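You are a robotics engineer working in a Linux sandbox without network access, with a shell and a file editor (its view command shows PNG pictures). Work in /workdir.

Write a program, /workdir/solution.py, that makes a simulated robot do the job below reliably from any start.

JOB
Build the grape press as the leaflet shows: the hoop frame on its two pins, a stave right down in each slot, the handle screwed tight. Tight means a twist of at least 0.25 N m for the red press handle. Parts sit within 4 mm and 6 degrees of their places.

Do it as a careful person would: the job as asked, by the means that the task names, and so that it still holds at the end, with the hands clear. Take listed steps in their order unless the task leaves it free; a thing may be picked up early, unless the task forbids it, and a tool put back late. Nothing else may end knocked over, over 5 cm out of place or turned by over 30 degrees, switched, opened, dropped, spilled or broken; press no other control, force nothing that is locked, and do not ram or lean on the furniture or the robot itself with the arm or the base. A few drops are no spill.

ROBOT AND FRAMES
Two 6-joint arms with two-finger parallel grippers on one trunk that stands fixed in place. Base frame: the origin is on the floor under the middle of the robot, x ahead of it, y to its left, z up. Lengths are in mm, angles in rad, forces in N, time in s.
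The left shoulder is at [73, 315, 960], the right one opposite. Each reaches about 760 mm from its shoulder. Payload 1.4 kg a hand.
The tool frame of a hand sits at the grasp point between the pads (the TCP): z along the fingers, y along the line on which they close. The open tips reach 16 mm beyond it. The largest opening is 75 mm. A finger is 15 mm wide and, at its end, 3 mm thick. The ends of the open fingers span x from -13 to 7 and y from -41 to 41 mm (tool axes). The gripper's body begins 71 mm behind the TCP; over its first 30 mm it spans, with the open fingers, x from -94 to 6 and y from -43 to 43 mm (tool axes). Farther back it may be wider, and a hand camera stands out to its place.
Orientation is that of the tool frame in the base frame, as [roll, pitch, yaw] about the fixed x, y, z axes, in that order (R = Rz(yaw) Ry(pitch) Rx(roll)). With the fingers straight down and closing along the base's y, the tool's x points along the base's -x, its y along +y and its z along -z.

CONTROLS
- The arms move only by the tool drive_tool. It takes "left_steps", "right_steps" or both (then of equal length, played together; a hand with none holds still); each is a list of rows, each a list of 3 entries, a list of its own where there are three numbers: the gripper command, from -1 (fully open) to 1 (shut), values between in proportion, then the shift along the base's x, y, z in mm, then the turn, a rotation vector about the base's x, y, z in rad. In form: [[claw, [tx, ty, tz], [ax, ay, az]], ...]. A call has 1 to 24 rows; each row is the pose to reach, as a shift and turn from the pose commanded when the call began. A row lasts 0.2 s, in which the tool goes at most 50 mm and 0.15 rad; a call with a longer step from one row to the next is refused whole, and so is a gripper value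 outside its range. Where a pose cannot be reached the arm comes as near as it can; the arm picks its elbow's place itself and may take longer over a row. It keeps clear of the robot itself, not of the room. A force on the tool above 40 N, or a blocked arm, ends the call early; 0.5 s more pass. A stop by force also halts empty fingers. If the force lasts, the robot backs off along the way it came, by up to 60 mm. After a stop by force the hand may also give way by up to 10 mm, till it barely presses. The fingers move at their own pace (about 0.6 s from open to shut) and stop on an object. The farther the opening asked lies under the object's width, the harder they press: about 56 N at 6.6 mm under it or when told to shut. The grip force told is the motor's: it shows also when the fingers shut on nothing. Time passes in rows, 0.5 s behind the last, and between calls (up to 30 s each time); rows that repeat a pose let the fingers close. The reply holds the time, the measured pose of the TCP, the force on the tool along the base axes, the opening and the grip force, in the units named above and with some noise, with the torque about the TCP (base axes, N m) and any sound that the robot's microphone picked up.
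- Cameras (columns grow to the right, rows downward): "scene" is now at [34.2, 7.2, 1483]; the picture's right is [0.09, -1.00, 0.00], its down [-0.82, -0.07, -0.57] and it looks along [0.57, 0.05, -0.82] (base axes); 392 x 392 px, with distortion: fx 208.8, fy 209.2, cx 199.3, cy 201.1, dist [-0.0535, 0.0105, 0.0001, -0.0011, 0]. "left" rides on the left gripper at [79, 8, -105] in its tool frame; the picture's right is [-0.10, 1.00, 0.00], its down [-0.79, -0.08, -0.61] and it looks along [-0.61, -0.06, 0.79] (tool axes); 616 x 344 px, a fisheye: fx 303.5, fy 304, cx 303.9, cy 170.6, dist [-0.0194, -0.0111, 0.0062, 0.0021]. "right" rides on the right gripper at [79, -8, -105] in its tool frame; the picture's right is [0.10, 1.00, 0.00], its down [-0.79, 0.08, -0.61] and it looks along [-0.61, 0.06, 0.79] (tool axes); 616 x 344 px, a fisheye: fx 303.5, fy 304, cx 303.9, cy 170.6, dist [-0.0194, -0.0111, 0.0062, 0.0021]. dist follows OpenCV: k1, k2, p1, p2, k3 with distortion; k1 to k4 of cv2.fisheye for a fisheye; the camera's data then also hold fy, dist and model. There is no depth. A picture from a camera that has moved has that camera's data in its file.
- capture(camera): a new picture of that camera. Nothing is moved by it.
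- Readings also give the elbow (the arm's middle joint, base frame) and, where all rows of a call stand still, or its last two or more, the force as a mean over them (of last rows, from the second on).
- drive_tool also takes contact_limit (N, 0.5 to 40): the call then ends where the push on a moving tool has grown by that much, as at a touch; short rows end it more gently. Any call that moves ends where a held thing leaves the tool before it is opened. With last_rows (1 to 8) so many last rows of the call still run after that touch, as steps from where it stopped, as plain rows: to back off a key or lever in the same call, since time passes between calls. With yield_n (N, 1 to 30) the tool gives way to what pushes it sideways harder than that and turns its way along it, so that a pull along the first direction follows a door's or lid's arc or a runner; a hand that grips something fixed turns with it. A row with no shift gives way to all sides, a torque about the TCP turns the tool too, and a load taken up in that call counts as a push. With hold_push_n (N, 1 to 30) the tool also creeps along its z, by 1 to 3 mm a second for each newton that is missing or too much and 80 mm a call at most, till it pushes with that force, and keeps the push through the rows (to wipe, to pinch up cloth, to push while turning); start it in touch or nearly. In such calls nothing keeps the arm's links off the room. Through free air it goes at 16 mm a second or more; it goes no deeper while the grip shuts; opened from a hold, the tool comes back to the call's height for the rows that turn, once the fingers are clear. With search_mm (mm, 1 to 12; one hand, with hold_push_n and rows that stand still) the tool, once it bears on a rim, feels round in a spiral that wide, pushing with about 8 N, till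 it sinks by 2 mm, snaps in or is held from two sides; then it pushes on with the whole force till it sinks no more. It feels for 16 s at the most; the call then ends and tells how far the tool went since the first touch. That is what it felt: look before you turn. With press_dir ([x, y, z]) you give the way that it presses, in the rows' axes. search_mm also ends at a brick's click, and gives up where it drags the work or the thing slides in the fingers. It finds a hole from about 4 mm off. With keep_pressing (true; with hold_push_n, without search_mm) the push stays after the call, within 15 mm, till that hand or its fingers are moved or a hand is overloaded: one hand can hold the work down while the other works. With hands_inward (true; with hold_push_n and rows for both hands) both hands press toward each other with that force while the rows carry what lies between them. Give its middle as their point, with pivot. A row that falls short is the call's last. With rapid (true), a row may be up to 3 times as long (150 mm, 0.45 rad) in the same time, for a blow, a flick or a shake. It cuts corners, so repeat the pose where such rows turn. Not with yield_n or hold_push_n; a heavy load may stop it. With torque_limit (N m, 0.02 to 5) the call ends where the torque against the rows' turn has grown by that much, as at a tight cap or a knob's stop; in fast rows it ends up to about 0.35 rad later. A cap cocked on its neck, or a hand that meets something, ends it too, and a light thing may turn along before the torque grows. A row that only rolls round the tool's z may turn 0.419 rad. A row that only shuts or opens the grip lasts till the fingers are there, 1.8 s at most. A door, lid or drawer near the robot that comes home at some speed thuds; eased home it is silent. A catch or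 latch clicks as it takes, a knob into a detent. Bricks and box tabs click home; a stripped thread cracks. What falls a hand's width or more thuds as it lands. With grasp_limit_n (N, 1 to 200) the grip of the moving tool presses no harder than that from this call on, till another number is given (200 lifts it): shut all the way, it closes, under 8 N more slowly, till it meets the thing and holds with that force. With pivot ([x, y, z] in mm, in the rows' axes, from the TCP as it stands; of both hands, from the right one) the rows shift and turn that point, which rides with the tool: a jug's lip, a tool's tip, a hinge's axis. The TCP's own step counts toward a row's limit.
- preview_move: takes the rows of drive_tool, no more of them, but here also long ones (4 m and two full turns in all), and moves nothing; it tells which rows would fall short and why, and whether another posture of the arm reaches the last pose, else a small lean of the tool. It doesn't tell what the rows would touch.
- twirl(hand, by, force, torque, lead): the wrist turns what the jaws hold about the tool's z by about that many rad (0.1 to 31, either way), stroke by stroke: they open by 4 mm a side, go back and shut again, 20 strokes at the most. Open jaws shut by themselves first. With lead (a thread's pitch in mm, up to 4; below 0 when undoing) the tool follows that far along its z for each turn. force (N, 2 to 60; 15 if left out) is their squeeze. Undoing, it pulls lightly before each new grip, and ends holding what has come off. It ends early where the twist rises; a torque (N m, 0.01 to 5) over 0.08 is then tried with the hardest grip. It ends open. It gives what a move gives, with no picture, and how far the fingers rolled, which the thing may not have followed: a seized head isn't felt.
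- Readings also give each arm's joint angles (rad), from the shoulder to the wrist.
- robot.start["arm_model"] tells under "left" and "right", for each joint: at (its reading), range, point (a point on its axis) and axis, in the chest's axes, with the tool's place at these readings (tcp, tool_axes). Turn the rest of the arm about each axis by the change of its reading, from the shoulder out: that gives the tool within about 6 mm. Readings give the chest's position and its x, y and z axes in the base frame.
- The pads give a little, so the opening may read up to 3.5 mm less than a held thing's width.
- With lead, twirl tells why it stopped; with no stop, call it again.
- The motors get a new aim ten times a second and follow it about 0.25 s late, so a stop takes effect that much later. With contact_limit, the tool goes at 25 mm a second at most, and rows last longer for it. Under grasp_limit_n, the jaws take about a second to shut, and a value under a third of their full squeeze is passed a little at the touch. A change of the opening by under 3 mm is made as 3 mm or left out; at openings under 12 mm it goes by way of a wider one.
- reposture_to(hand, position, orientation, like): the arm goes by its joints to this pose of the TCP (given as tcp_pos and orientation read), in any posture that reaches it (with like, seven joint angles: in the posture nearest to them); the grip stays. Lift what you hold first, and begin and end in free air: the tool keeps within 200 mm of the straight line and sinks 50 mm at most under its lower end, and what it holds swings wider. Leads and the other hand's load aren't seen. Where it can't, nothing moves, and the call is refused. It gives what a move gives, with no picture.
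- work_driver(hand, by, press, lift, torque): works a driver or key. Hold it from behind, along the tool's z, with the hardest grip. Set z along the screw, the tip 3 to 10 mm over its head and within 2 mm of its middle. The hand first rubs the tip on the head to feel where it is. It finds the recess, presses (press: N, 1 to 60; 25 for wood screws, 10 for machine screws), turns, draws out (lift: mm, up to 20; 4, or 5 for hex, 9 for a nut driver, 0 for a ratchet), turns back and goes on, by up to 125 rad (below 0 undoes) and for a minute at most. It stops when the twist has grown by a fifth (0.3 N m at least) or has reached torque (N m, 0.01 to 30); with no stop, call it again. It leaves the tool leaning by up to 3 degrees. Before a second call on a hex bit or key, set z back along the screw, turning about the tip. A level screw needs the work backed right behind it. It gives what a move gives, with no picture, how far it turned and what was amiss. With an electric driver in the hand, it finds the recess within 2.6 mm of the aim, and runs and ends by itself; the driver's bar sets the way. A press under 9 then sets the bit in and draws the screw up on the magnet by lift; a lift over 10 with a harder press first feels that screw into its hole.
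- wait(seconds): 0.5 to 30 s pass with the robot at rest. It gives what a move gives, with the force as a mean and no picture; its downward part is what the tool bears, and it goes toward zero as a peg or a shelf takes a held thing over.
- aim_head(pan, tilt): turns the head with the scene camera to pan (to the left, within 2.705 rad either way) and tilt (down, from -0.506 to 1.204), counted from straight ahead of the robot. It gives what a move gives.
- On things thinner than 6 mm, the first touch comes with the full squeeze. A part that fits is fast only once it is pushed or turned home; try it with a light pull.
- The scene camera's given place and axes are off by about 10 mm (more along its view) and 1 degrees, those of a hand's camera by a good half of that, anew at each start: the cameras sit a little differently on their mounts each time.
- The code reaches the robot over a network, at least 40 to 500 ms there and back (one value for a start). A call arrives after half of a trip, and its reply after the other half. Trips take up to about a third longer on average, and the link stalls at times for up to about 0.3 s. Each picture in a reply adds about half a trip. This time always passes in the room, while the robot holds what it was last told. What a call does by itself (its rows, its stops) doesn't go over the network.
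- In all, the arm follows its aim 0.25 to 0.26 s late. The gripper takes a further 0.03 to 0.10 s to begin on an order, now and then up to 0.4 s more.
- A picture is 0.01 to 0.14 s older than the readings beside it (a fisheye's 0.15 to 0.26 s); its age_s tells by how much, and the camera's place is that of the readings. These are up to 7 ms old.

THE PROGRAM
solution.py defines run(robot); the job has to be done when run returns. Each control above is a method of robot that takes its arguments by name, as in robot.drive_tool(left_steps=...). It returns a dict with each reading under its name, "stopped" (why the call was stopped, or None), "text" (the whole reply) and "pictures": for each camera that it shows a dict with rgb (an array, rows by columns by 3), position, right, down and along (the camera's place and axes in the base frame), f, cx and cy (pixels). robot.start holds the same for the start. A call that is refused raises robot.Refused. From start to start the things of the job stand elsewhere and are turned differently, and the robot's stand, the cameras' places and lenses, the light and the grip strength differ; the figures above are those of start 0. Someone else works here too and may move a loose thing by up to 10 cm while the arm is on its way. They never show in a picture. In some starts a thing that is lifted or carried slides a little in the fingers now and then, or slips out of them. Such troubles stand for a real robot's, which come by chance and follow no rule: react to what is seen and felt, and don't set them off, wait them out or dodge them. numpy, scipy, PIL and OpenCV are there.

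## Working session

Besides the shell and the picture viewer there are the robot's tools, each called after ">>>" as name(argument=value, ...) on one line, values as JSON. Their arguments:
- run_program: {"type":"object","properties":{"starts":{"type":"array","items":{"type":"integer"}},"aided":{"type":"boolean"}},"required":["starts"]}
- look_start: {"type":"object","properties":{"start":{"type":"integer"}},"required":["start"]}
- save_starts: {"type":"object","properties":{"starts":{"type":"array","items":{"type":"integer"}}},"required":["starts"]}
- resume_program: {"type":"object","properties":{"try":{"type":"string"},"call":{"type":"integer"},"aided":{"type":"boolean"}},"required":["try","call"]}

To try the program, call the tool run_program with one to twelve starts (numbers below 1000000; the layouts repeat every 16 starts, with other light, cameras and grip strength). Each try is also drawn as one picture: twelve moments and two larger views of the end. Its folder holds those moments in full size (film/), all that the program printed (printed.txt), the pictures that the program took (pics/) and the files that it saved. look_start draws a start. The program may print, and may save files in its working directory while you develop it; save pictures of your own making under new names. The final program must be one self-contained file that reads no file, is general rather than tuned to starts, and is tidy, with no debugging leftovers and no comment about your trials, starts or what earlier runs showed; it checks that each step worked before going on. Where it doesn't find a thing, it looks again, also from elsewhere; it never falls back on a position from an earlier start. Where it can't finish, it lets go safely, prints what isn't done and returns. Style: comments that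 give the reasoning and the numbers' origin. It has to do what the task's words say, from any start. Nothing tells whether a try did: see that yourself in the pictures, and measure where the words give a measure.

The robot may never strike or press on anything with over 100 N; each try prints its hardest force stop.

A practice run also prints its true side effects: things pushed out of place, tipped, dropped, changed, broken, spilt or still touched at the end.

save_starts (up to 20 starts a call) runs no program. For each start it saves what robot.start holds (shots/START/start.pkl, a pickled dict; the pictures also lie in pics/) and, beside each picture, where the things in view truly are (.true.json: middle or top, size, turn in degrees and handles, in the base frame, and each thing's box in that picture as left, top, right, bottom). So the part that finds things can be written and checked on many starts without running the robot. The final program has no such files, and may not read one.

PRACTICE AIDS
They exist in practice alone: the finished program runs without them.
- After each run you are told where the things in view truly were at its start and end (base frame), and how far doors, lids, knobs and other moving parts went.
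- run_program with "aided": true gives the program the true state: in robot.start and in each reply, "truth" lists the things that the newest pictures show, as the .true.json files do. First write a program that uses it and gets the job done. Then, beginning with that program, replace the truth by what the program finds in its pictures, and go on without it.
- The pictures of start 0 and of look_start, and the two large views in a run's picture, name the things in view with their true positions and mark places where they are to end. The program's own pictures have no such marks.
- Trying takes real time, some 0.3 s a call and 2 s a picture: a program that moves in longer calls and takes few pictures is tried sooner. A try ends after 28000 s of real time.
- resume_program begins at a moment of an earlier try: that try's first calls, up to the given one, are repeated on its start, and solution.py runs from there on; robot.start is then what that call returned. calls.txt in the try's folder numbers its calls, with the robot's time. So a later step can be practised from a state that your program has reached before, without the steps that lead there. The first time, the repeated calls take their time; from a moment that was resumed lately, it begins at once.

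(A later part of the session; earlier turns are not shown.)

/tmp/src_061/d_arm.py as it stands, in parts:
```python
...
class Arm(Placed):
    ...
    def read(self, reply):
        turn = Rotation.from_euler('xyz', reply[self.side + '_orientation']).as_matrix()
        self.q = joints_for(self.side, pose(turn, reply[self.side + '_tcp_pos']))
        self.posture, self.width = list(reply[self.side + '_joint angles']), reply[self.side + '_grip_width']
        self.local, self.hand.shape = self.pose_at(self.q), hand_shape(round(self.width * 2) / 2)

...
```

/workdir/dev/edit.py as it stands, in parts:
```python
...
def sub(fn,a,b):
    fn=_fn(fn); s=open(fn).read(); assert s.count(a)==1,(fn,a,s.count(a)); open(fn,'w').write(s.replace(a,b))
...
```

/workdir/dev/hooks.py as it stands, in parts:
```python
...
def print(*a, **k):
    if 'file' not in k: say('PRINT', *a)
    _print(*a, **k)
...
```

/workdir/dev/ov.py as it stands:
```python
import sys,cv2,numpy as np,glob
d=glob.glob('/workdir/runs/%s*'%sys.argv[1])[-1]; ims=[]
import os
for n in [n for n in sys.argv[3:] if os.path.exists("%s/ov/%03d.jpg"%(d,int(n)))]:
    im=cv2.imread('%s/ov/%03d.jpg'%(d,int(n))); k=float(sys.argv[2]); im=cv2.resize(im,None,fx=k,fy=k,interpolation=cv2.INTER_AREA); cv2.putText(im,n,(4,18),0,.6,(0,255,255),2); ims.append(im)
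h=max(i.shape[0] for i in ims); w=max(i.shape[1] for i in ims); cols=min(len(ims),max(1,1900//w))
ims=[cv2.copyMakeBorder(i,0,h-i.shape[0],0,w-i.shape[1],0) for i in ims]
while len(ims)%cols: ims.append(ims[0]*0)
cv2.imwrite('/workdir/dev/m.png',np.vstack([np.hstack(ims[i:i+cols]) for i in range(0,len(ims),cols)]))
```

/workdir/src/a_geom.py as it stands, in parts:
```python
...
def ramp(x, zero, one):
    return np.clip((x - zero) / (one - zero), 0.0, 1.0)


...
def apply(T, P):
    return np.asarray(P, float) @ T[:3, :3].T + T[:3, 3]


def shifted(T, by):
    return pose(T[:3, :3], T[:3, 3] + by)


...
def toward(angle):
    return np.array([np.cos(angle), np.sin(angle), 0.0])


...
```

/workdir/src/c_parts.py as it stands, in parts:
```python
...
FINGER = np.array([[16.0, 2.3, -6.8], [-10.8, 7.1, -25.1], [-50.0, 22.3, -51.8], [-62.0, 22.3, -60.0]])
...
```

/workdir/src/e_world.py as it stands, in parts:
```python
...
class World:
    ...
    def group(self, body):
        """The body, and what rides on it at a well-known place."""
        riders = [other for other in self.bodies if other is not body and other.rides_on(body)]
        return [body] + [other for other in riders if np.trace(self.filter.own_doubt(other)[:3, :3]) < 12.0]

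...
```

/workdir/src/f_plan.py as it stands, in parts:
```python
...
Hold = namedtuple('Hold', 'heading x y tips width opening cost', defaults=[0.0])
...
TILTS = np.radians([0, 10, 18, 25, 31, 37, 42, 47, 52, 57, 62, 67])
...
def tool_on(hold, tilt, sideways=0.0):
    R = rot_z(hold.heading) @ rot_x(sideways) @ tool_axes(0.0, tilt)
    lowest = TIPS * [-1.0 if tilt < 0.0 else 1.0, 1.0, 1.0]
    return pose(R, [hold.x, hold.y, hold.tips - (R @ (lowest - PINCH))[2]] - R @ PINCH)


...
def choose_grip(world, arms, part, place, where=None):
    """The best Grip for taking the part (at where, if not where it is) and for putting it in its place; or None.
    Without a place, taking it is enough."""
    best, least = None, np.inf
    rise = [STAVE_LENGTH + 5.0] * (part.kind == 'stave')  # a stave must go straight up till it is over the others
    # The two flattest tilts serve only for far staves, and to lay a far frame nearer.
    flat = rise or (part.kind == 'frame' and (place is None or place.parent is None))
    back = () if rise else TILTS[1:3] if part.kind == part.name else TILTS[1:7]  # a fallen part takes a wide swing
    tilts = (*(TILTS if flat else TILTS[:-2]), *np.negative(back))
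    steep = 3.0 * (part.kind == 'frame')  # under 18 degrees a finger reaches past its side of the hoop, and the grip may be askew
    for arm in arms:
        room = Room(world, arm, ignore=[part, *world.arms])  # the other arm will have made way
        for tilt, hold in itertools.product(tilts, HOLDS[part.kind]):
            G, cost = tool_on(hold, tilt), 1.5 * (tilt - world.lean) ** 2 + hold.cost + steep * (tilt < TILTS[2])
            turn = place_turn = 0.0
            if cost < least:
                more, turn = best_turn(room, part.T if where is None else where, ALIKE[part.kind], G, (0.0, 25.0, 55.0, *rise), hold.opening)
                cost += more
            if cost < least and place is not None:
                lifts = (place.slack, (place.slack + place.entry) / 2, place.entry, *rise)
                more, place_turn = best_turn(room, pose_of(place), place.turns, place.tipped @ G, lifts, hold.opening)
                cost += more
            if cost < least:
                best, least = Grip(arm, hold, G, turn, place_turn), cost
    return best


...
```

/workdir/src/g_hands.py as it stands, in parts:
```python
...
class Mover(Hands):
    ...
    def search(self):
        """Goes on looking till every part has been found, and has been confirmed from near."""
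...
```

```bash
cd /workdir; cat src/e_world.py
```

```text
# ----------------------------------------------------------------------------------------------
# What is where
# ----------------------------------------------------------------------------------------------

class Filter:
    """One Kalman filter over the errors of everything that is placed. A picture measures one thing against another."""

    def __init__(self):
        self.P, self.slots = np.zeros((0, 0)), {}

    def reset(self, member, covariance):
        """Gives a member a fresh doubt about its place on its parent."""
        if member not in self.slots:
            self.slots[member] = slice(len(self.P), len(self.P) + len(covariance))
            self.P = block_diag(self.P, covariance)
        slot = self.slots[member]
        self.P[slot, :] = self.P[:, slot] = 0.0
        self.P[slot, slot] = covariance

    def drop(self, member):
        gone = self.slots.pop(member, slice(0, 0))
        self.P, size = np.delete(np.delete(self.P, gone, 0), gone, 1), gone.stop - gone.start
        self.slots = {other: slot if slot.start < gone.start else slice(slot.start - size, slot.stop - size) for other, slot in self.slots.items()}

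    def widen(self, member, covariance):
        self.P[self.slots[member], self.slots[member]] += covariance

    def own_doubt(self, member):
        return self.P[self.slots[member], self.slots[member]]

    def relative(self, body, other):
        """The steps of the body against the other per unit of each error, and their covariance."""
        H = np.zeros((6, len(self.P)))
        for sign, member in ((1.0, body), (-1.0, other)):
            while member is not None:
                if member in self.slots:
                    lever = np.eye(6)
                    lever[:3, 3:] = np.cross(np.eye(3), body.at - member.at).T
                    H[:, self.slots[member]] += sign * lever @ member.slopes()
                member = member.parent
        return H, H @ self.P @ H.T + doubt(0.15, 0.15, 0.05, 0.05)

    def absorb(self, H, before, step, after):
        """Takes in a measured step that has narrowed the covariance from before to after."""
        gain = np.linalg.solve(before, H @ self.P).T
        self.P = self.P - gain @ (before - after) @ gain.T
        self.P = (self.P + self.P.T) / 2
        change = gain @ step
        for member, slot in self.slots.items():
            member.correct(change[slot])

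    def drift(self, arm, kept):
        """An arm's local error is partly another after it has moved."""
        rest = slice(self.slots[arm].stop - 6, self.slots[arm].stop)
        self.P[rest, :] *= kept
        self.P[:, rest] *= kept
        self.P[rest, rest] += np.diag((1.0 - kept ** 2) * REST_ERROR ** 2)
        arm.correct(np.r_[np.zeros(len(ERROR_SIZE) - 6), (kept - 1.0) * arm.errors[-6:]])


LOOSE = ('base', 'rack', 'frame', 'board', 'strainer', 'block', 'block', 'block', 'collar', 'handle')  # large ones first
SMALL = ('strainer', 'board', 'block', 'collar', 'handle')
ENOUGH_POINTS = 35  # fewer edge points than this match by chance too often
WOOD_MATCH = 0.6  # where a stave or a block is missing, its neighbours' edges still match up to half of its own


def doubt_in_fingers(part, held, slide, swing, give):
    """The covariance of a part that is held at this pose. It can slide and swing along the pads; across them
    they give a little, though not to a light stave."""
    give *= 0.15 if part.kind == 'stave' else 1.0
    return carried(np.diag([slide, 0.35, slide, give, swing, give]) ** 2, held[:3, 3] - PINCH)


class World:
    """The two arms, their cameras and the parts."""

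    def __init__(self, robot):
        self.robot, self.filter, self.bodies, self.eyes, self.teal = robot, Filter(), [], {}, {}
        self.arms = [Arm(robot, side, self.note) for side in ARM_AXIS]
        self.ahead = robot.start['head pan, tilt'][0]  # the head starts out facing the job
        self.tops, self.top_view = {'table': np.zeros((0, 2)), 'teal': np.zeros((0, 2))}, None
        self.sure, self.ghosts = set(), []  # bodies that a hand's camera has confirmed, and ones it has disproved
        self.unturned = set()  # bodies whose features have yet to tell their yaw
        self.wanted, self.dropped = LOOSE, set()  # the names of the parts to be sought on the table, and of those that have had a fall
        self.lean = LEANS[0]  # the tilt of the fingers that is preferred
        for arm in self.arms:
            self.filter.reset(arm, np.diag(ERROR_SIZE ** 2))
            # Large as the single errors are, they leave the tool within some millimetres of its reading.
            H, before = self.filter.relative(arm, None)
            self.filter.absorb(H, before, np.zeros(6), np.linalg.inv(np.linalg.inv(before) + np.linalg.inv(doubt(7.0, 7.0, 90, 90))))

    def note(self, reply):
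        for arm in self.arms:
            before = arm.q
            arm.read(reply)
            way = np.linalg.norm(arm.q - before)
            if way > 0.003:
                self.filter.drift(arm, 0.9 * np.exp(-way / 0.8))

    def all(self, name):
        return [body for body in self.bodies if body.name == name]

    def one(self, name):
        return self.all(name)[0]

    def put(self, body, T, parent, covariance):
        """Notes a body's new place."""
        if body not in self.bodies:
            self.bodies.append(body)
        body.place(T, parent)
        self.filter.reset(body, covariance)
        self.sure.discard(body)

    def forget(self, body):
        self.bodies = [other for other in self.bodies if not other.rides_on(body)]
        self.filter.drop(body)

    def screens(self):
        return self.bodies + [arm.hand for arm in self.arms]

    def capture(self, arm=None):
        """A picture from an arm's camera, or from the head's."""
        name = arm.side if arm else 'scene'
        reply = self.robot.capture(camera=name)
        view = View(reply['pictures'][name], self.teal.get(name))
        self.teal.setdefault(name, view.teal)
        told = inv(forward(name, arm.q)) @ view.given if arm else view.given
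        if name not in self.eyes:
            self.eyes[name] = Placed()
            self.eyes[name].place(arm.T @ told if arm else told, arm)
            axes = np.kron(np.eye(2), told[:3, :3])  # a camera's given place errs most along its view
            self.filter.reset(self.eyes[name], axes @ (doubt(4.0, 9.0, 0.4, 0.4) if arm else doubt(10.0, 16.0, 0.9, 0.9)) @ axes.T)
        view.place(self.eyes[name].T, self.eyes[name])
        return view

    def try_fit(self, view, group):
        """The share of a rigid group's edges that can be matched, and what the filter would learn from that."""
        H, before = self.filter.relative(group[0], view)
        match, after = track(view, group, self.screens(), before)
        step, group[0].step = group[0].step, np.zeros(6)
        return match * (sum(body.seen for body in group) >= 15), (H, before, step, after)

    def loosen(self, body, view):
        """Allows for a mishap: a load that slid or swung between the pads, a thing nudged, an arm off its model."""
        if body.parent is view.parent.parent and body.kind == 'stave':  # the holding hand's camera cannot tell a swing
            self.filter.widen(body, block_diag(16.0 * np.outer(body.local[:3, 2], body.local[:3, 2]), np.zeros((3, 3))))
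        elif body.parent in self.arms:
            self.filter.widen(body, doubt_in_fingers(body, body.local, 4.0, 0.14, 0.02))
        else:
            self.filter.widen(body, doubt(3.0, 0.0, 0.0, 1.5) if body.parent is None else doubt(1.0, 3.0, 1.5, 4.0))
            if body.parent is None and view.parent.parent is not None:
                self.filter.widen(view.parent.parent, block_diag(np.zeros((len(ERROR_SIZE) - 6,) * 2), doubt(2.5, 1.5, 0.2, 0.2)))

    def measure(self, view, group):
        """Fits a rigid group and, if enough of its edges match, learns from it. Returns whether they did.
        A good fit matches 0.55 to 1 of them, a chance one about 0.3."""
        match, lesson = self.try_fit(view, group)
        if match < 0.85 and group[0] in self.filter.slots:
            kept = self.filter.P.copy()
            self.loosen(group[0], view)
            looser = self.try_fit(view, group)
            if looser[0] > max(match, 0.4) + 0.06:
                match, lesson = looser
            else:
                self.filter.P = kept
        group[0].match = match
        if match > 0.4:
            self.filter.absorb(*lesson)
        return match > 0.4

    def measure_mount(self, view, hand):
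        """Open fingers show how a camera sits on its mount. Over 0.8 of their edges match; half, if only one finger is found."""
        kept = self.filter.P.copy()
        for _ in range(3):
            match, lesson = self.try_fit(view, [hand])
            if match > 0.7:
                return self.filter.absorb(*lesson)
            self.filter.widen(view.parent, 2.0 * self.filter.own_doubt(view.parent))
        self.filter.P = kept

    def group(self, body):
        """The body, and what rides on it at a well-known place."""
        riders = [other for other in self.bodies if other is not body and other.rides_on(body)]
        return [body] + [other for other in riders if np.trace(self.filter.own_doubt(other)[:3, :3]) < 12.0]

    def share_in_sight(self, view, body):
        """The share of its edge points in sight; or that of one of its riders, if more."""
        return max(len(visible_edges(view, part, self.screens())[0]) / len(part.shape.edges_from(apply(inv(part.T), view.at))[0])
                   for part in self.group(body)[:4])

    def look(self, arm, *singles, hanging=0.0):
        """Takes a picture and learns from all that stands near on the table, then from each of the singles, which
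        may hang that far over their places. What has moved is sought round about. Returns the view and what was seen."""
        view = self.capture(arm)
        if arm and arm.width > OPEN - 1.0:
            self.measure_mount(view, arm.hand)
        near = [body for body in self.standing()
                if (arm is None or np.linalg.norm(body.at - view.at) < 620.0) and self.share_in_sight(view, body) > 0.12]
        near.sort(key=lambda body: -body.shape.box[1, 0] / np.linalg.norm(body.at - view.at))
        groups = {body: [b for b in self.group(body) if b is body or b not in singles] for body in near}
        places = {body: apply(inv(view.T), body.at) for body in near
                  if (body not in singles or len(self.lies(view, body)) == 1) and self.measure(view, groups[body])}
        for body, was in places.items():
            off = np.linalg.norm(apply(inv(view.T), body.at) - was)
            if off > 0.012 * np.linalg.norm(was):  # a later fit has found the camera to be elsewhere
                self.filter.widen(body, doubt(off, 0.0, 0.0, 1.0))
                self.measure(view, groups[body])
        seen = [body for body in near
                if body in places or (self.share_in_sight(view, body) > 0.25 and self.locate(view, body, body.at, 130.0))]
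        for body in singles:
            if body.parent is not None:
                self.find_height(view, body, hanging)
                if (self.orient(view, body) if body in self.unturned else self.measure(view, [body])) and body.seen >= ENOUGH_POINTS:
                    seen.append(body)
            elif body in self.unturned and body in seen and not self.orient(view, body):
                seen.remove(body)
        if arm:
            self.sure.update(body for body in seen if body in singles or (body.match > 0.55 and self.share_in_sight(view, body) > 0.3))
        return view, seen

    def find_height(self, view, body, most):
        """Lifts a body, by up to most, if it fits clearly better there. Upright edges alone would fit at any height."""
        home, lifts, matches = body.T, np.arange(0.0, most, 6.0), []
        for lift in lifts:
            body.place(shifted(home, lift * UP), body.parent)
            matches.append(self.try_fit(view, [body])[0] * (lift == 0.0 or body.seen >= 50))
        better = len(lifts) and max(matches) > max(matches[0] + 0.1, 0.7)
        body.place(shifted(home, lifts[np.argmax(matches)] * UP) if better else home, body.parent)

    def lies(self, view, body):
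        """The ways in which a body may lie on the table, as far as the view can tell them apart."""
        if body.name in ('collar', 'handle') and body.name in self.dropped and view.fisheye:
            return [way + body.name for way in ('', 'lying ', 'upturned ')]
        return ['lying stave' if body.name == 'stave' else body.kind]

    def likeliest(self, view, body, riders, middle, radius):
        """Seeks a body on the table by its colour, and checks the likely places by their edges. Returns the best: (match, pose)."""
        screens = [other for other in self.screens() if not other.rides_on(body)]
        former, best, merit = body.T, (0.0, None), 0.2
        rough = doubt(9.0, 1.5, 0.4, 7.0)
        shape = SHAPES['full rack'] if body.kind == 'rack' and len(riders) > 8 else body.shape
        for score, T in find(view, shape, screens + self.ghosts * (not view.fisheye), middle, radius, self.table()):
            for turn in {'lying collar': yaws(20, 360), 'lying handle': BOTH_WAYS}.get(body.kind, (0.0,)):  # what a footprint doesn't tell
                body.place(spun(T, turn))
                search(view, [body] + riders, screens + [body] + riders, doubt(16.0, 1.5, 0.4, 8.0) if len(body.shape.points) > 200 else rough)
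                match = track(view, [body] + riders, screens + [body] + riders, rough / 9.0)[0]
                if match > (0.6 if view.fisheye and body.name in (*SMALL, 'stave') else 0.45) and score * match > merit:
                    best, merit = (match, upright(*body.at[:2], TABLE_Z, body.yaw)), score * match
        body.place(former)
        return best

    def locate(self, view, body, middle, radius):
        """Seeks a body within the radius of the middle, in each way that it may lie. Returns whether it is found."""
        riders = [other for other in self.bodies if other is not body and other.rides_on(body)]
        found = [(0.0, None, body.kind)]
        for kind in self.lies(view, body):
            body.kind, body.shape = kind, SHAPES[kind]
            found.append((*self.likeliest(view, body, riders, middle, radius), kind))
        _, best, kind = max(found, key=lambda entry: entry[0])
        body.kind, body.shape = kind, SHAPES[kind]
        if best is None:
            return False
        self.put(body, best, None, doubt(12.0, 0.2, 0.05, 6.0))
        H, before = self.filter.relative(body, view)
        self.filter.absorb(H, before, np.zeros(6), np.linalg.inv(np.linalg.inv(before) + np.linalg.inv(doubt(3.0, 6.0, 90, 90))))
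        self.measure(view, [body] + riders)
        if body.kind in ('base', 'frame'):
            self.unturned.add(body)
        return True

    def orient(self, view, body):
        """Tries a body's features at every yaw. If one stands out, the body is turned to it. Returns whether it was."""
        shape, former, yaws_found, merits = SHAPES[body.kind + ' features'], body.T, [], []
        slight = doubt(0.7, 0.3, 0.1, 0.4 * np.degrees(shape.turns[1]))
        for turn in shape.turns:
            body.place(spun(former, turn), body.parent)
            features = Body('features', shape, body.T)
            # A block is wood on wood, so only its edges tell, and half of them match anyhow.
            contrast = (track(view, [features], self.screens(), slight)[0] ** 3 if body.kind == 'block'
                        else search(view, [features], self.screens(), slight, tries=60))
            if contrast > 0.1:
                fit(view, [features], self.screens(), slight, 2.0)
            yaws_found.append(features.yaw)
            merits.append(contrast * features.match * ramp(features.seen, 0.0, 25.0))
        best = np.argmax(merits)
        others = np.abs(wrap(shape.turns - shape.turns[best], shape.turns[-1] + shape.turns[1])) > 0.3
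        if merits[best] < 0.15 + 1.5 * np.max(merits * others):  # in plain sight they give about 0.5, at a wrong yaw under 0.1
            body.place(former, body.parent)
            return False
        body.place(spun(former, yaws_found[best] - bearing(former[:3, 0])), body.parent)
        self.filter.reset(body, doubt(4.0, 0.2, 0.05, 3.0) if body.parent is None else doubt(0.5, 2.5, 0.7, 3.0))
        self.unturned.discard(body)
        return self.measure(view, self.group(body))

    def survey_view(self):
        """A picture from the head's camera. It adds to two outlines: of all that may be the table top, and of what surely is."""
        view = self.top_view = self.capture()
        for stuff, known in self.tops.items():
            plain = cv2.morphologyEx((view.stuff[stuff] > 0.6).astype(np.uint8), cv2.MORPH_OPEN, np.ones((3, 3)))
            _, labels, sizes, _ = cv2.connectedComponentsWithStats(cv2.dilate(plain, np.ones((2, 2))))
            self.tops[stuff] = hull(np.r_[known, np.argwhere((labels == 1 + np.argmax(sizes[1:, cv2.CC_STAT_AREA])) & (plain > 0))[:, ::-1]])
        return view

    def table(self, surely=False):
        """The table top's outline, by the head camera's place as it is now known."""
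        return self.top_view.on_level(self.tops['teal' if surely else 'table'], TABLE_Z)

    def standing(self):
        return [body for body in self.bodies if body.parent is None]

    def missing(self):
        return list((Counter(self.wanted) - Counter(body.name for body in self.bodies)).elements())

    def discover(self, view):
        """Seeks all that hasn't been found yet."""
        for kind in self.missing():
            middle = self.one('base').at if self.all('base') else 550.0 * toward(self.ahead)
            body = Body(kind, SHAPES[kind], np.eye(4))
            staves = [Body('stave', SHAPES['stave'], pocket, body) for pocket in POCKETS if kind == 'rack']
            self.bodies += staves
            if self.locate(view, body, middle, 640.0):
                for stave in staves:
                    self.put(stave, stave.T, body, doubt(0.8, 0.3, 1.0, 2.0))
            else:
                self.forget(body)


# ----------------------------------------------------------------------------------------------
# Keeping clear
# ----------------------------------------------------------------------------------------------

def eased(rows):
    """Shares of a way that takes so many rows at full pace. It ends slowly, for the arm trails and would cut corners."""
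    return 0.5 - 0.5 * np.cos(np.linspace(0.0, np.pi, int(1.3 * rows) + 3 if rows > 1e-4 else 0)[1:])


def off_trunk(P):
    """How far points lie from the robot's own plinth and the arms' posts. The sizes are from preview_move, with 10 mm added."""
    x, y, z = P[:, 0], np.abs(P[:, 1]), P[:, 2]
    return np.minimum(np.max([x - 184.0, y - 448.0, z - 859.0], 0), np.maximum(np.hypot(x - 60.0, y - 300.0) - 62.0, z - 993.0))


class Room:
    """What stands in an arm's way at this moment."""
    AMPLE = 25.0  # gaps are told up to this

    def __init__(self, world, arm, ignore=()):
        self.arm = arm
        self.things = [body for body in world.screens() if not any(body.rides_on(other) for other in (arm, *ignore))]
        self.backs = [inv(body.T) for body in self.things]
        self.middles = np.array([body.middle for body in self.things])
        self.radii = np.array([np.linalg.norm(np.ptp(body.shape.box, axis=0)) / 2 for body in self.things])

    def gap(self, T, width, load=None):
        """The least gap around the hand at the pose T, around a load that it holds, and around the forearm."""
        spheres = hand_spheres(round(width))
        if load is not None:
            points = apply(load.local, load.shape.points[::2])
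            spheres = np.r_[spheres, np.c_[points, np.zeros(len(points))]]
        forearm = np.linspace(*links(self.arm.side, joints_for(self.arm.side, T))[:2], 9)
        P, radii = apply(T, spheres[:, :3]), spheres[:, 3]
        return min(self.gap_around(P, radii), np.min(off_trunk(P) - radii), self.gap_around(forearm, np.full(9, 50.0)))

    def gap_around(self, P, radii):
        gap = min(self.AMPLE, np.min(P[:, 2] - radii) - TABLE_Z)
        low, high = (P - radii[:, None]).min(0), (P + radii[:, None]).max(0)
        apart = np.linalg.norm(self.middles - np.clip(self.middles, low, high), axis=1) - self.radii
        for k in np.flatnonzero(apart < gap):
            shape, local = self.things[k].shape, apply(self.backs[k], P)
            near = np.max(np.maximum(shape.box[0] - local, local - shape.box[1]), 1) - radii < gap
            if near.any():
                gap = min(gap, np.min(shape.distance(local[near]) - radii[near]))
        return gap

    def raised(self, q, level):
        """The joints with the tool lifted to the level, and drawn in as far as that needs."""
        T = forward(self.arm.side, q)
        if T[2, 3] >= level:
            return q
        for inward in np.arange(0.0, 200.0, 10.0):
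            up = joints_for(self.arm.side, shifted(T, (level - T[2, 3]) * UP - inward * toward(q[0])))
            if up[2] > LOWEST[2] + 0.05:
                break
        return np.clip(up, LOWEST, HIGHEST)

    def low_stretch(self, goal, width, pace=35.0):
        """The first part of the way to the goal's joints, at the present height, up to 30 mm before that gets tight."""
        arm, start = self.arm, forward(self.arm.side, self.arm.aim)

        def at(share):
            T = forward(arm.side, arm.aim + (goal - arm.aim) * share)
            return joints_for(arm.side, shifted(T, (start[2, 3] - T[2, 3]) * UP))

        def clear(share):
            return leeway(at(share)) > 0.02 and self.gap(arm.pose_at(at(share)), width, arm.load) > 22.0

        far = np.linalg.norm(forward(arm.side, at(1.0))[:3, 3] - start[:3, 3]) + 1.0
        last = max(max(itertools.takewhile(clear, np.linspace(0.0, 1.0, 41)), default=0.0) - 30.0 / far, 0.0)
        return [arm.aim] + [at(last * share) for share in eased(max(last * far / pace, np.abs(at(last) - arm.aim).max() / 0.11))]

    def route(self, goal, width, pace=35.0):
        """A clear path to the goal's joints: up, across by the joints at the lowest level that is free, and down.
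        If there is none, the margin shrinks; rather than stay stuck, the soft arm may even brush something."""
        arm = self.arm
        ends = [arm.pose_at(q) for q in (arm.aim, goal)]
        tight = [min(0.6 * gap, gap) - 1.5 for gap in (self.gap(T, width, arm.load) for T in ends)]
        low = [forward(arm.side, q)[2, 3] for q in (arm.aim, goal)]
        for margin, level in itertools.product((1.0, 0.4, -0.15), TABLE_Z + np.array([0.0, 100.0, 150.0, 200.0, 240.0, 280.0, 320.0, 360.0])):
            start, end = self.raised(arm.aim, level), self.raised(goal, level)
            far = np.linalg.norm(step_between(forward(arm.side, start), forward(arm.side, end))[:3])
            path = ([self.raised(arm.aim, z) for z in low[0] + (level - low[0]) * eased((level - low[0]) / pace)]
                    + [start + (end - start) * share for share in eased(max(far / pace, np.abs(end - start).max() / 0.11))]
                    + [self.raised(goal, z) for z in level + (low[1] - level) * eased((level - low[1]) / pace)])
            between = [(a + b) / 2 for a, b in zip(path, path[1:])]
            for T in map(arm.pose_at, path[::-1] + between):
                # Near the ends, and straight over them, the gap may be somewhat smaller than it is there.
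                away = [np.linalg.norm((T[:3, 3] - end[:3, 3]) * [0.2, 0.2, 0.01]) for end in ends]
                if self.gap(T, width, arm.load) < min(margin * 18.0, *np.add(tight, away) - 3.0 * (1.0 - margin)):
                    break
            else:
                return path
        raise Setback(f'no clear way for the {arm.side} arm')
```

```bash
cd /workdir; cat > /tmp/fs.py <<'E'
import glob,re,collections
rows=[]
for f in sorted(glob.glob('runs/0[3-6]*/log.txt')):
    cur=None
    for l in open(f):
        m=re.search(r'grip (\w[\w ]*?) (left|right) hold \[(.*?)\] tilt (-?\d+)',l)
        if m: cur=(m.group(1),m.group(3).split(),int(m.group(4)))
        m=re.search(r'grip 0.0 -> ([\d.]+)',l)
        if m and cur and cur[0]=='frame':
            rows.append((tuple(cur[1][:3]),cur[1][4],cur[2],float(m.group(1)),f[5:17])); cur=None
d=collections.defaultdict(list)
for r in rows: d[(r[0],r[1],r[2])].append(r[3])
import math
for k in sorted(d,key=lambda k:(round(math.degrees(math.atan2(float(k[0][2]),float(k[0][1])))),k[0][0],k[2])):
    a=round(math.degrees(math.atan2(float(k[0][2]),float(k[0][1]))))
    print(a,round((math.degrees(float(k[0][0]))-a)/90)*90,k[1],'tilt',k[2],d[k])
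E
python /tmp/fs.py; grep -n "def frame\|^FRAME\|^SLOT\|hoop" src/c_parts.py
```

```text
0 90 19.4 tilt 52 [21.1, 21.1, 20.9, 19.8]
30 -90 16. tilt 10 [16.7, 16.8, 16.9, 16.8, 17.0]
30 -90 16. tilt 18 [17.4, 16.8, 16.6, 16.6, 16.6, 16.6]
30 -90 16. tilt 31 [16.6, 16.6]
30 -90 16. tilt 42 [16.6, 17.1, 16.8, 16.8, 16.5, 16.4, 16.6, 16.8, 16.9, 17.1, 17.2, 16.6, 16.6, 16.6, 16.7, 17.4, 16.8]
30 -90 16. tilt 47 [17.0, 17.2, 17.8, 18.4, 17.1, 17.6, 16.8, 16.9, 17.3, 17.3, 18.6, 17.2, 16.9]
30 -90 16. tilt 52 [16.8, 17.8]
30 -90 16. tilt 57 [18.8, 16.7, 18.5, 18.0]
30 90 16. tilt 10 [18.5]
30 90 16. tilt 25 [16.5]
30 90 16. tilt 42 [16.6]
30 90 16. tilt 62 [16.8, 17.8]
60 -90 16. tilt 10 [16.8, 17.1, 17.1, 17.2, 19.9, 17.5, 20.0, 17.2, 17.2, 17.2, 17.4, 17.0, 19.4, 20.1, 19.8, 19.4, 19.4, 17.3, 17.6, 20.3, 19.9, 20.3, 20.3]
60 -90 16. tilt 18 [16.6, 16.5, 16.5, 16.7, 16.7, 16.7, 16.8, 16.7]
60 -90 16. tilt 25 [16.4, 16.6, 16.7, 16.7, 16.5, 16.6, 16.6, 16.7]
60 -90 16. tilt 42 [16.5, 16.5, 16.6]
60 -90 16. tilt 47 [16.8, 17.2, 16.8]
60 90 16. tilt 18 [16.5]
60 90 16. tilt 25 [16.6, 16.7]
60 90 16. tilt 31 [16.5, 19.5, 16.5, 16.9]
60 90 16. tilt 52 [17.0]
120 -90 16. tilt 10 [17.0]
120 -90 16. tilt 25 [16.5, 16.6, 16.5]
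120 -90 16. tilt 31 [16.6, 16.5]
120 -90 16. tilt 42 [16.7, 17.0]
120 -90 16. tilt 47 [16.9]
120 -90 16. tilt 52 [17.0, 18.4, 18.6, 16.8, 16.8, 18.2, 17.0, 16.8]
120 -90 16. tilt 57 [17.7, 17.9]
120 -90 16. tilt 67 [17.1]
120 90 16. tilt 10 [18.5]
120 90 16. tilt 18 [16.6]
120 90 16. tilt 25 [16.6, 16.5]
120 90 16. tilt 31 [16.9, 16.6, 16.5]
150 -90 16. tilt 10 [16.8]
150 -90 16. tilt 52 [17.1, 16.8, 17.0, 16.8, 18.5, 16.9, 16.9, 16.9, 16.7]
150 -90 16. tilt 67 [17.4]
150 90 16. tilt 10 [16.5, 16.8, 16.8, 16.8]
150 90 16. tilt 18 [16.7, 16.4, 16.6, 16.7]
150 90 16. tilt 25 [16.8, 16.7]
150 90 16. tilt 31 [17.0, 16.4]
150 90 16. tilt 37 [16.6, 16.5, 16.6, 17.1]
150 90 16. tilt 42 [16.6, 16.8, 17.4, 16.4, 16.9, 16.5, 16.6, 16.5, 16.8, 16.7, 16.6, 16.5, 16.6, 16.6, 16.5, 16.6, 16.7, 16.8, 16.6, 17.0, 16.6, 16.6, 16.8, 16.8, 16.6, 16.7, 16.6, 16.6, 16.6, 16.6, 16.8, 16.5, 16.6, 16.6, 17.6, 16.7, 16.8, 17.2]
150 90 16. tilt 47 [16.8, 16.8, 16.8, 16.6, 17.7, 16.7]
150 90 16. tilt 52 [17.6, 18.4, 18.8]
150 90 16. tilt 57 [17.2, 17.2, 16.8, 18.3, 18.7, 16.8]
10:FRAME_INNER, FRAME_OUTER, FRAME_TOP, SLOT_AT = 60.0, 76.0, 84.0, 68.0  # a twelve-sided ring, a slot in each side
61:def frame_shape():
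```

```bash
cd /workdir; cat src/c_parts.py
```

```text
# ----------------------------------------------------------------------------------------------
# The parts and the hand
# ----------------------------------------------------------------------------------------------

PAN_RADIUS, PAN_FLOOR, PAN_RIM = 112.0, 34.0, 47.0  # the base's frame has x along the pins and the spout at -y
SPOUT_GAP, SPOUT_SIDE = 0.17, 15.0  # the wall is open by this angle either side of the spout; its sides stand at this x
SPINDLE_TOP, PIN_AT, PIN_TOP = 180.0, 91.6, 53.0
FRAME_INNER, FRAME_OUTER, FRAME_TOP, SLOT_AT = 60.0, 76.0, 84.0, 68.0  # a twelve-sided ring, a slot in each side
STAVE_WIDTH, STAVE_THICKNESS, STAVE_LENGTH = 26.0, 10.0, 115.0
HANDLE_HUB, HANDLE_ARM, HANDLE_ARM_Z = 15.6, 61.5, 16.0
POCKETS = [upright(42.0 * (i - 2.5), 52.0 * (j - 0.5), 5.0) for j in range(2) for i in range(6)]  # in the rack's frame
OPEN = 75.0  # the gripper's largest opening
# Rough weights, against which the soft joints are led.
WEIGHTS = {'strainer': 1.0, 'board': 1.3, 'block': 0.4, 'frame': 4.0, 'stave': 0.2, 'collar': 1.4, 'handle': 1.2}


def rectangle(half_x, half_y, x=0.0, y=0.0):
    return np.array([[x - half_x, y - half_y], [x + half_x, y - half_y], [x + half_x, y + half_y], [x - half_x, y + half_y]])


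def turned(outline, angle):
    return np.asarray(outline, float) @ rot_z(angle)[:2, :2].T


def yaws(step_deg, span_deg):
    return np.radians(np.arange(0.0, span_deg, step_deg))


def with_spout(shape):
    shape.prism(rectangle(SPOUT_SIDE + 1.5, 14.0, y=-122.0), 30.0, PAN_FLOOR, edges=False)
    shape.line([-SPOUT_SIDE - 1.5, -136.0, 30.0], [SPOUT_SIDE + 1.5, -136.0, 30.0])
    for side in (-1, 1):
        shape.prism(rectangle(1.5, 12.0, side * SPOUT_SIDE, -124.0), 30.0, PAN_RIM, edges=False)
        corners = [[side * (SPOUT_SIDE + 1.5), y, z] for y, z in ((-112, 30), (-136, 30), (-136, PAN_RIM), (-112, PAN_RIM))]
        for a, b in zip(corners, corners[1:]):
            shape.line(a, b)
    return shape


def base_shape():
    shape, low = with_spout(Shape('red', (32.0, 45.0), yaws(10, 360))), 27.0
    start, end = -np.pi / 2 + SPOUT_GAP, 1.5 * np.pi - SPOUT_GAP
    for z in (low, PAN_RIM):
        shape.circle(PAN_RADIUS, z, start=start, end=end)
    shape.cone(PAN_RADIUS, low, PAN_RADIUS, PAN_RIM, rims=(False, False), hides=False)
    shape.cone(PAN_RADIUS, low, PAN_RADIUS, PAN_FLOOR, rims=(False, False))
    angles = np.linspace(start, end, 21)
    for a, b in zip(angles, angles[1:]):
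        wall = [r * toward(t)[:2] for r in (PAN_RADIUS - 4.0, PAN_RADIUS) for t in (a, b)]
        shape.prism(wall, low, PAN_RIM, edges=False)
    for pin in ((-PIN_AT, 0.0), (PIN_AT, 0.0)):
        shape.cone(4.0, PAN_FLOOR, 4.0, PIN_TOP - 6.0, pin, rims=(False, True))
        shape.cone(4.0, PIN_TOP - 6.0, 0.5, PIN_TOP, pin, rims=(False, False))
    shape.cone(6.8, PAN_FLOOR, 6.8, SPINDLE_TOP - 7.0, rims=(True, False))
    shape.cone(6.8, SPINDLE_TOP - 7.0, 5.0, SPINDLE_TOP, rims=(False, True))
    return shape


def frame_shape():
    shape = with_lugs(Shape('iron', (78.0,)))
    half = np.tan(np.pi / 12)
    for k, angle in enumerate(yaws(30, 360)):
        side = turned([[r, r * half * s] for r, s in ((FRAME_INNER, -1), (FRAME_OUTER, -1), (FRAME_OUTER, 1), (FRAME_INNER, 1))], angle)
        slot = turned([[62.2, -13.7], [62.2, 13.7]], angle)
        for low, high in ((0.0, 17.5), (66.0, FRAME_TOP)):
            shape.prism(side, low, high, edges=False)
            for z in (low, high):
                shape.line([*side[1], z], [*side[2], z])
                shape.line([*side[3], z], [*side[0], z])
            shape.line([*slot[0], high], [*slot[1], high])
        if k % 3 == 0:
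            post = turned(rectangle(1.7, 6.0, FRAME_OUTER + 1.7), angle)
            shape.prism(post, 0.0, 81.0, edges=False)
            for corner in post[1:3]:
                shape.line([*corner, 17.5], [*corner, 66.0])
    return shape


def with_lugs(shape):
    for side in (-1, 1):
        shape.cone(11.1, 0.0, 11.1, 5.0, (side * PIN_AT, 0.0))
        shape.circle(4.3, 5.0, (side * PIN_AT, 0.0))
    return shape


def disc_shape(stuff, thickness, hub, height, hole):
    shape = Shape(stuff, (1.0, thickness - 1.0))
    shape.cone(56.0, 0.0, 56.0, thickness, rims=(thickness > 5.0, True))
    shape.cone(hub, thickness, hub, height)
    shape.circle(hole, height)
    return shape


def block_shape():
    shape = Shape('wood', (2.0, 16.0), yaws(10, 180))
    shape.prism(rectangle(48.0, 17.0), 0.0, 18.0)
    shape.circle(7.7, 18.0)
    return shape


def collar_shape():
    shape = Shape('brass', (15.0, 3.0))
    shape.cone(20.0, 0.0, 15.6, 22.0)
    shape.circle(7.7, 0.0)
    shape.circle(7.7, 22.0)
    return shape


def with_rods(shape):
    rod, ball = 5.5, 9.0
    for side in (-1, 1):
        root, neck, end = (np.array([side * r, 0.0, HANDLE_ARM_Z]) for r in (HANDLE_HUB, HANDLE_ARM - ball, HANDLE_ARM))
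        shape.rounds.append((root, neck, rod, rod))
        shape.solid([p + rod * rot_x(a)[:, 1] for p in (root, end) for a in yaws(60, 360)])
        shape.balls.append((end, ball))
        shape.solid(end + 0.65 * ball * np.array(list(itertools.product((-1, 1), repeat=3))))
    return shape


def handle_shape():
    shape = with_rods(Shape('red', (HANDLE_ARM_Z, HANDLE_ARM_Z + 3.0), yaws(6, 180)))
    shape.cone(HANDLE_HUB, 0.0, HANDLE_HUB, 25.7)
    shape.circle(7.1, 25.7)
    return shape


def stave_shape():
    shape, bevel = Shape('wood'), 2.0
    rings = [np.c_[rectangle(STAVE_WIDTH / 2 - inset, STAVE_THICKNESS / 2 - inset), np.full(4, z)]
             for inset, z in ((bevel, 0.0), (0.0, bevel), (0.0, STAVE_LENGTH - bevel), (bevel, STAVE_LENGTH))]
    shape.solid(np.concatenate(rings))
    for ring in rings:
        shape.loop(ring)
    for a, b in zip(rings[1], rings[2]):
        shape.line(a, b)
    return shape


def rack_shape():
    shape = Shape('iron', (5.0, 28.0), yaws(4, 180))
    shape.prism(rectangle(131.0, 45.3), 0.0, 30.0)
    return shape


def full_rack_shape():
    """The dark rack is best found by the block of staves that stand in it."""
    shape = Shape('wood', (105.0, 70.0), yaws(4, 180), crowded=True)
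    shape.prism(rectangle(118.0, 31.0), 30.0, 120.0, edges=False)
    return shape


SHAPES = {'base': base_shape(), 'frame': frame_shape(), 'block': block_shape(), 'collar': collar_shape(),
          'strainer': disc_shape('steel', 3.4, 15.8, 22.0, 7.3), 'board': disc_shape('wood', 15.4, 20.0, 30.0, 7.7),
          'handle': handle_shape(), 'stave': stave_shape(), 'rack': rack_shape(), 'full rack': full_rack_shape(),
          # Most edges of the base, the frame and the handle fit at any yaw. These features tell the right one.
          'base features': with_spout(Shape('red', turns=yaws(4, 360))), 'frame features': with_lugs(Shape('iron', turns=yaws(5, 180))),
          'handle features': with_rods(Shape('red', turns=yaws(6, 180))), 'block features': block_shape()}
# After a fall, a stave lies on its face. The collar, which tapers by 0.2 rad, and the handle may lie on their heads or sides.
FELLED = rot_y(np.pi / 2) @ rot_z(np.pi / 2)
SHAPES.update({'lying stave': SHAPES['stave'].laid(FELLED, (2.5, 8.0), yaws(10, 180)),
               'upturned collar': SHAPES['collar'].laid(rot_y(np.pi), (7.0, 19.0)),
               'lying collar': SHAPES['collar'].laid(rot_y(np.pi / 2 + 0.2), (12.0, 22.0)),
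               'upturned handle': SHAPES['handle'].laid(rot_y(np.pi / 2) @ FELLED, (9.7, 12.7), yaws(6, 180)),
               'lying handle': SHAPES['handle'].laid(FELLED, (HANDLE_HUB, HANDLE_HUB + 3.0), yaws(6, 180))})

# A finger in the tool frame: at each z, its thickness and the x of its back edge. Its front is at x = 7.
FINGER = np.array([[16.0, 2.3, -6.8], [-10.8, 7.1, -25.1], [-50.0, 22.3, -51.8], [-62.0, 22.3, -60.0]])
CAMERA = np.array([79.0, 0.0, -105.0])
PINCH = np.array([-1.5, 0.0, 8.0])  # the spot of the pads that takes things: near the tips, for the parts are low
TIPS = np.array([7.0, 0.0, 16.0])  # the corner that is lowest when the fingers lean


@functools.cache
def hand_shape(width):
    shape = Shape('black')
    for side in (-1, 1):
        inner = side * width / 2
        sections = [[[x, inner + side * t, z] for x in (7.0, back) for t in (0.0, thickness)] for z, thickness, back in FINGER]
        for a, b in zip(sections, sections[1:]):
            shape.solid(a + b)
            shape.line(a[1], b[1])
        tip = sections[0]
        shape.line(tip[0], tip[1])
        shape.line(tip[0], tip[2])
        shape.line(tip[2], [-41.6, inner, -35.0])
    shape.prism(rectangle(52.0, 62.0, -43.0), -100.0, -60.0, edges=False)
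    shape.prism(rectangle(48.0, 45.0, -44.0), -215.0, -100.0, edges=False)
    return shape


@functools.cache
def hand_spheres(width):
    """Rows of x, y, z and radius that wrap the hand, for keeping it clear of things."""
    rows = []
    for z in np.r_[16.0, np.arange(11.0, -70.0, -7.0)]:
        thickness, back = (np.interp(-z, -FINGER[:, 0], FINGER[:, k]) for k in (1, 2))
        rows += [[x, side * (width / 2 + t), z, 0.0] for x in np.linspace(7.0, back, int((7.0 - back) / 8.0) + 2)
                 for side in (-1, 1) for t in (0.0, thickness)]
    # The gripper's body as the task gives it, and somewhat wider farther back; the camera (a 30 mm cube) on its arm.
    for z, half in ((-69.0, 38.0), (-81.0, 40.0), (-93.0, 42.0), (-110.0, 44.0), (-130.0, 40.0)):
        rows += [[x, y, z, 8.0] for x in np.linspace(-86.0, -2.0, 9) for y in np.linspace(-half, half, 9)
                 if z > -70.0 or x in (-86.0, -2.0) or abs(y) == half]
    rows += [[86.0, y, -115.0, 23.0] for y in (-8.0, 8.0)] + [[x, 0.0, -135.0, 18.0] for x in (15.0, 35.0, 55.0)]
    return np.array(rows + [[*WRIST, 45.0]])
```

```bash
cd /workdir; cat dev/lib.py | head -20; cat > /tmp/ext.py <<'E'
exec(open('/workdir/dev/lib.py').read())
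h=Hold(0.0,0,0,63.0,16,28)
for t in np.radians([-18,-10,0,10,18,25,31,37,42,47,52,57,62,67]):
    G=tool_on(h,t)
    zs=np.linspace(16,-62,400); back=np.interp(-zs,-FINGER[:,0],FINGER[:,2])
    P=np.array([[x,0,z] for z,b in zip(zs,back) for x in np.linspace(7,b,60)])
    W=apply(G,P); m=(W[:,2]>66)&(W[:,2]<84)
    print(round(np.degrees(t)), W[m,0].min().round(1), W[m,0].max().round(1))
E
python /tmp/ext.py
```

```text
import glob, json, pickle, os, sys, re
exec(''.join(open(f).read() for f in sorted(glob.glob('/workdir/src/*.py'))))
np.set_printoptions(precision=2, suppress=True, linewidth=200)
def pic(fn):
    p = json.load(open(fn[:-4] + '.json')); p['rgb'] = cv2.imread(fn)[:, :, ::-1]; return p
def draw(view, bodies, screens, s=2):
    im = cv2.resize(view.rgb[:, :, ::-1], None, fx=s, fy=s, interpolation=cv2.INTER_CUBIC); im = (255 * (im / 255.) ** .75).astype(np.uint8)
    for b in bodies:
        P, _ = visible_edges(view, b, screens)
        for u in view.project(apply(b.T, P)): cv2.circle(im, (int(((u[0] + .5) * s - .5) * 16), int(((u[1] + .5) * s - .5) * 16)), 14, (0, 255, 0), -1, cv2.LINE_AA, 4)
    return np.ascontiguousarray(im[::-1, ::-1]) if view.fisheye else im
-18 -10.6 29.5
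-10 -9.7 24.2
0 -8.5 19.6
10 -10.7 15.0
18 -12.4 12.4
25 -14.1 10.6
31 -15.8 9.5
37 -17.7 9.0
42 -19.8 9.3
47 -22.4 9.5
52 -25.7 9.6
57 -30.2 9.6
62 -36.3 9.6
67 -45.3 9.4
```

```bash
cd /workdir; python dev/ov.py 064_start222 0.75 46 48 53 55; grep -B3 "grip 0.0 -> \(19\|20\)" runs/0[3-6]*/log.txt | grep "short" | grep -v 222 | head -30 | cut -c1-170
```

```text
runs/035_start54/log.txt- 477.3 c213   slide [ -0.  -0. -30.] short [-0.   0.3 -1.3] F [0.0, 0.4, 0.1] lag [ 1.2  1.1  5.1 -9.  -1.1 -2.2]
runs/053_start162/log.txt- 413.3 c188   slide [ -0.  -0. -30.] short [-2.3 -0.2 -2.6] F [-1.6, -1.6, 2.3] lag [-1.8  4.8  2.6  2.9  5.6 -4.5]
runs/053_start173/log.txt- 407.7 c204   slide [ -0.  -0. -30.] short [-1.4 -1.5 -1.1] F [0.1, -0.2, 0.8] lag [-0.3  1.5  2.7  3.2  1.7 -1.2]
runs/062_start206/log.txt- 392.0 c179   slide [ -0.  -0. -30.] short [-1.7 -1.3 -1.4] F [-0.2, -0.9, 0.2] lag [-1.6 -0.8  9.  -4.  -1.4 -2.1]
runs/062_start206/log.txt- 442.1 c201   slide [ -0.  -0. -30.] short [-1.7 -0.5 -0.8] F [0.7, -0.8, 1.3] lag [-0.4  0.2  4.4  1.2  0.9 -0.1]
runs/062_start206/log.txt- 492.2 c223   slide [ -0.  -0. -30.] short [-1.1 -0.6 -1.6] F [0.4, -0.7, 1.4] lag [-0.1  7.3 -3.7  6.2 -1.5 -2.2]
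runs/062_start206/log.txt- 543.0 c245   slide [ -0.  -0. -30.] short [-0.9 -1.2 -0.9] F [0.0, -0.7, 1.3] lag [-1.9  4.2 -1.8  5.  -0.6  0.5]
runs/062_start206/log.txt- 594.9 c267   slide [ -0.  -0. -30.] short [-0.9 -1.4 -1.8] F [0.7, 0.3, 0.0] lag [-2.   5.   0.6  1.5 -1.9  1.2]
runs/062_start209/log.txt- 714.8 c304   slide [ -0.  -0. -30.] short [ 4.2 -0.4  3.3] F [1.7, 0.5, 0.2] lag [ -1.1   3.4  -8.9 -12.9   2.4  -1.9]
runs/064_start225/log.txt- 668.3 c334   slide [ -0.  -0. -30.] short [ 0.3 -1.1 -1.1] F [-0.3, 0.9, -0.2] lag [ -1.5   0.5   5.8 -10.3  -2.1  -4.1]
```

View /workdir/dev/m.png

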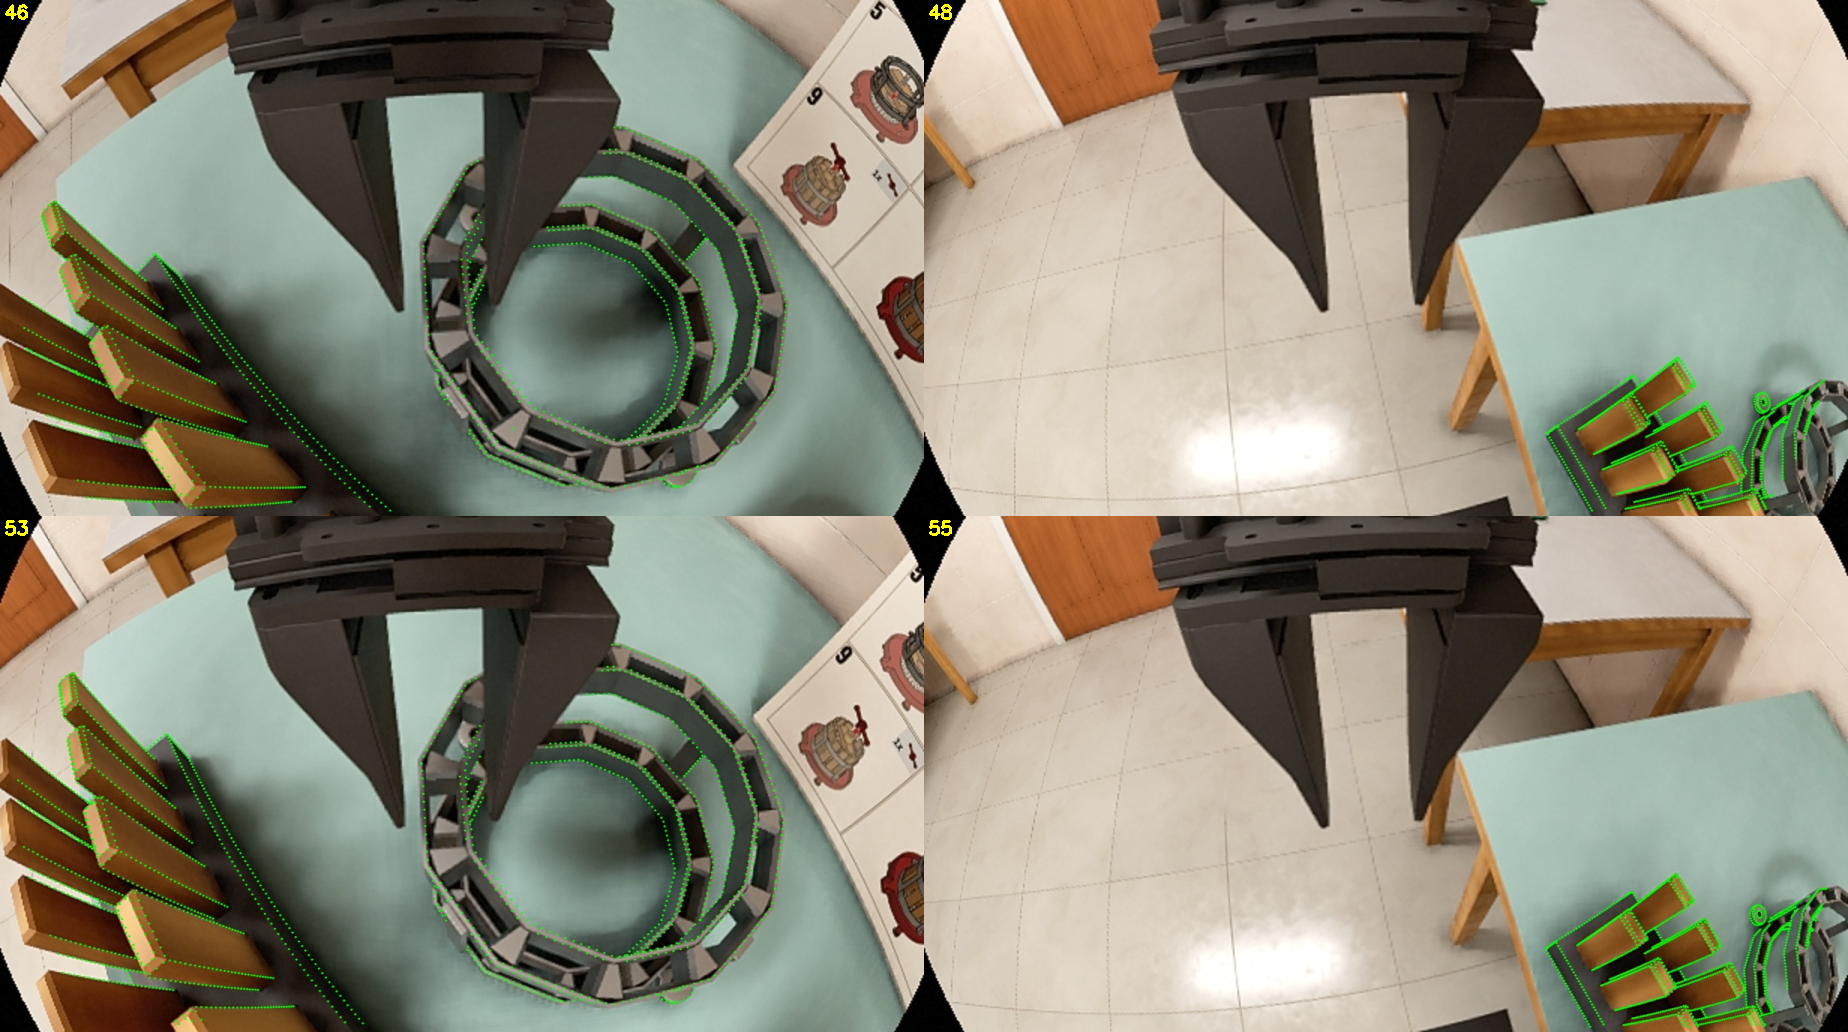

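```bash
cd /workdir; cp -r src /tmp/src_064; cat > /tmp/e1.py <<'E'
exec(open('/workdir/dev/edit.py').read())
sub('f',"""    steep = 3.0 * (part.kind == 'frame')  # under 18 degrees a finger reaches past its side of the hoop, and the grip may be askew
""","")
sub('f',"""            G, cost = tool_on(hold, tilt), 1.5 * (tilt - world.lean) ** 2 + hold.cost + steep * (tilt < TILTS[2])
""","""            # A finger widens toward its heading. Held steeply, it must be set back so as not to reach past its side of the hoop.
            steep = ramp(tilt, 0.35, 0.0) * (part.kind == 'frame')
            G, cost = shifted(tool_on(hold, tilt), -9.0 * steep * toward(hold.heading)), 1.5 * (tilt - world.lean) ** 2 + hold.cost + steep
""")
E
python /tmp/e1.py; grep -n "def ramp" -A4 src/a_geom.py; grep -n "def shifted" -A4 src/a_geom.py; grep -n "def spun" -A4 src/a_geom.py; dev/b.sh "resume='/workdir/runs/064_start222/ck07.pkl', last=8"
```

```text
40:def ramp(x, zero, one):
41-    return np.clip((x - zero) / (one - zero), 0.0, 1.0)
42-
43-
44-def rot_x(a):
89:def shifted(T, by):
90-    return pose(T[:3, :3], T[:3, 3] + by)
91-
92-
93-def moved(T, step):
77:def spun(T, yaw):
78-    return T @ upright(0.0, 0.0, 0.0, yaw)
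79-
80-
81-def inv(T):
```

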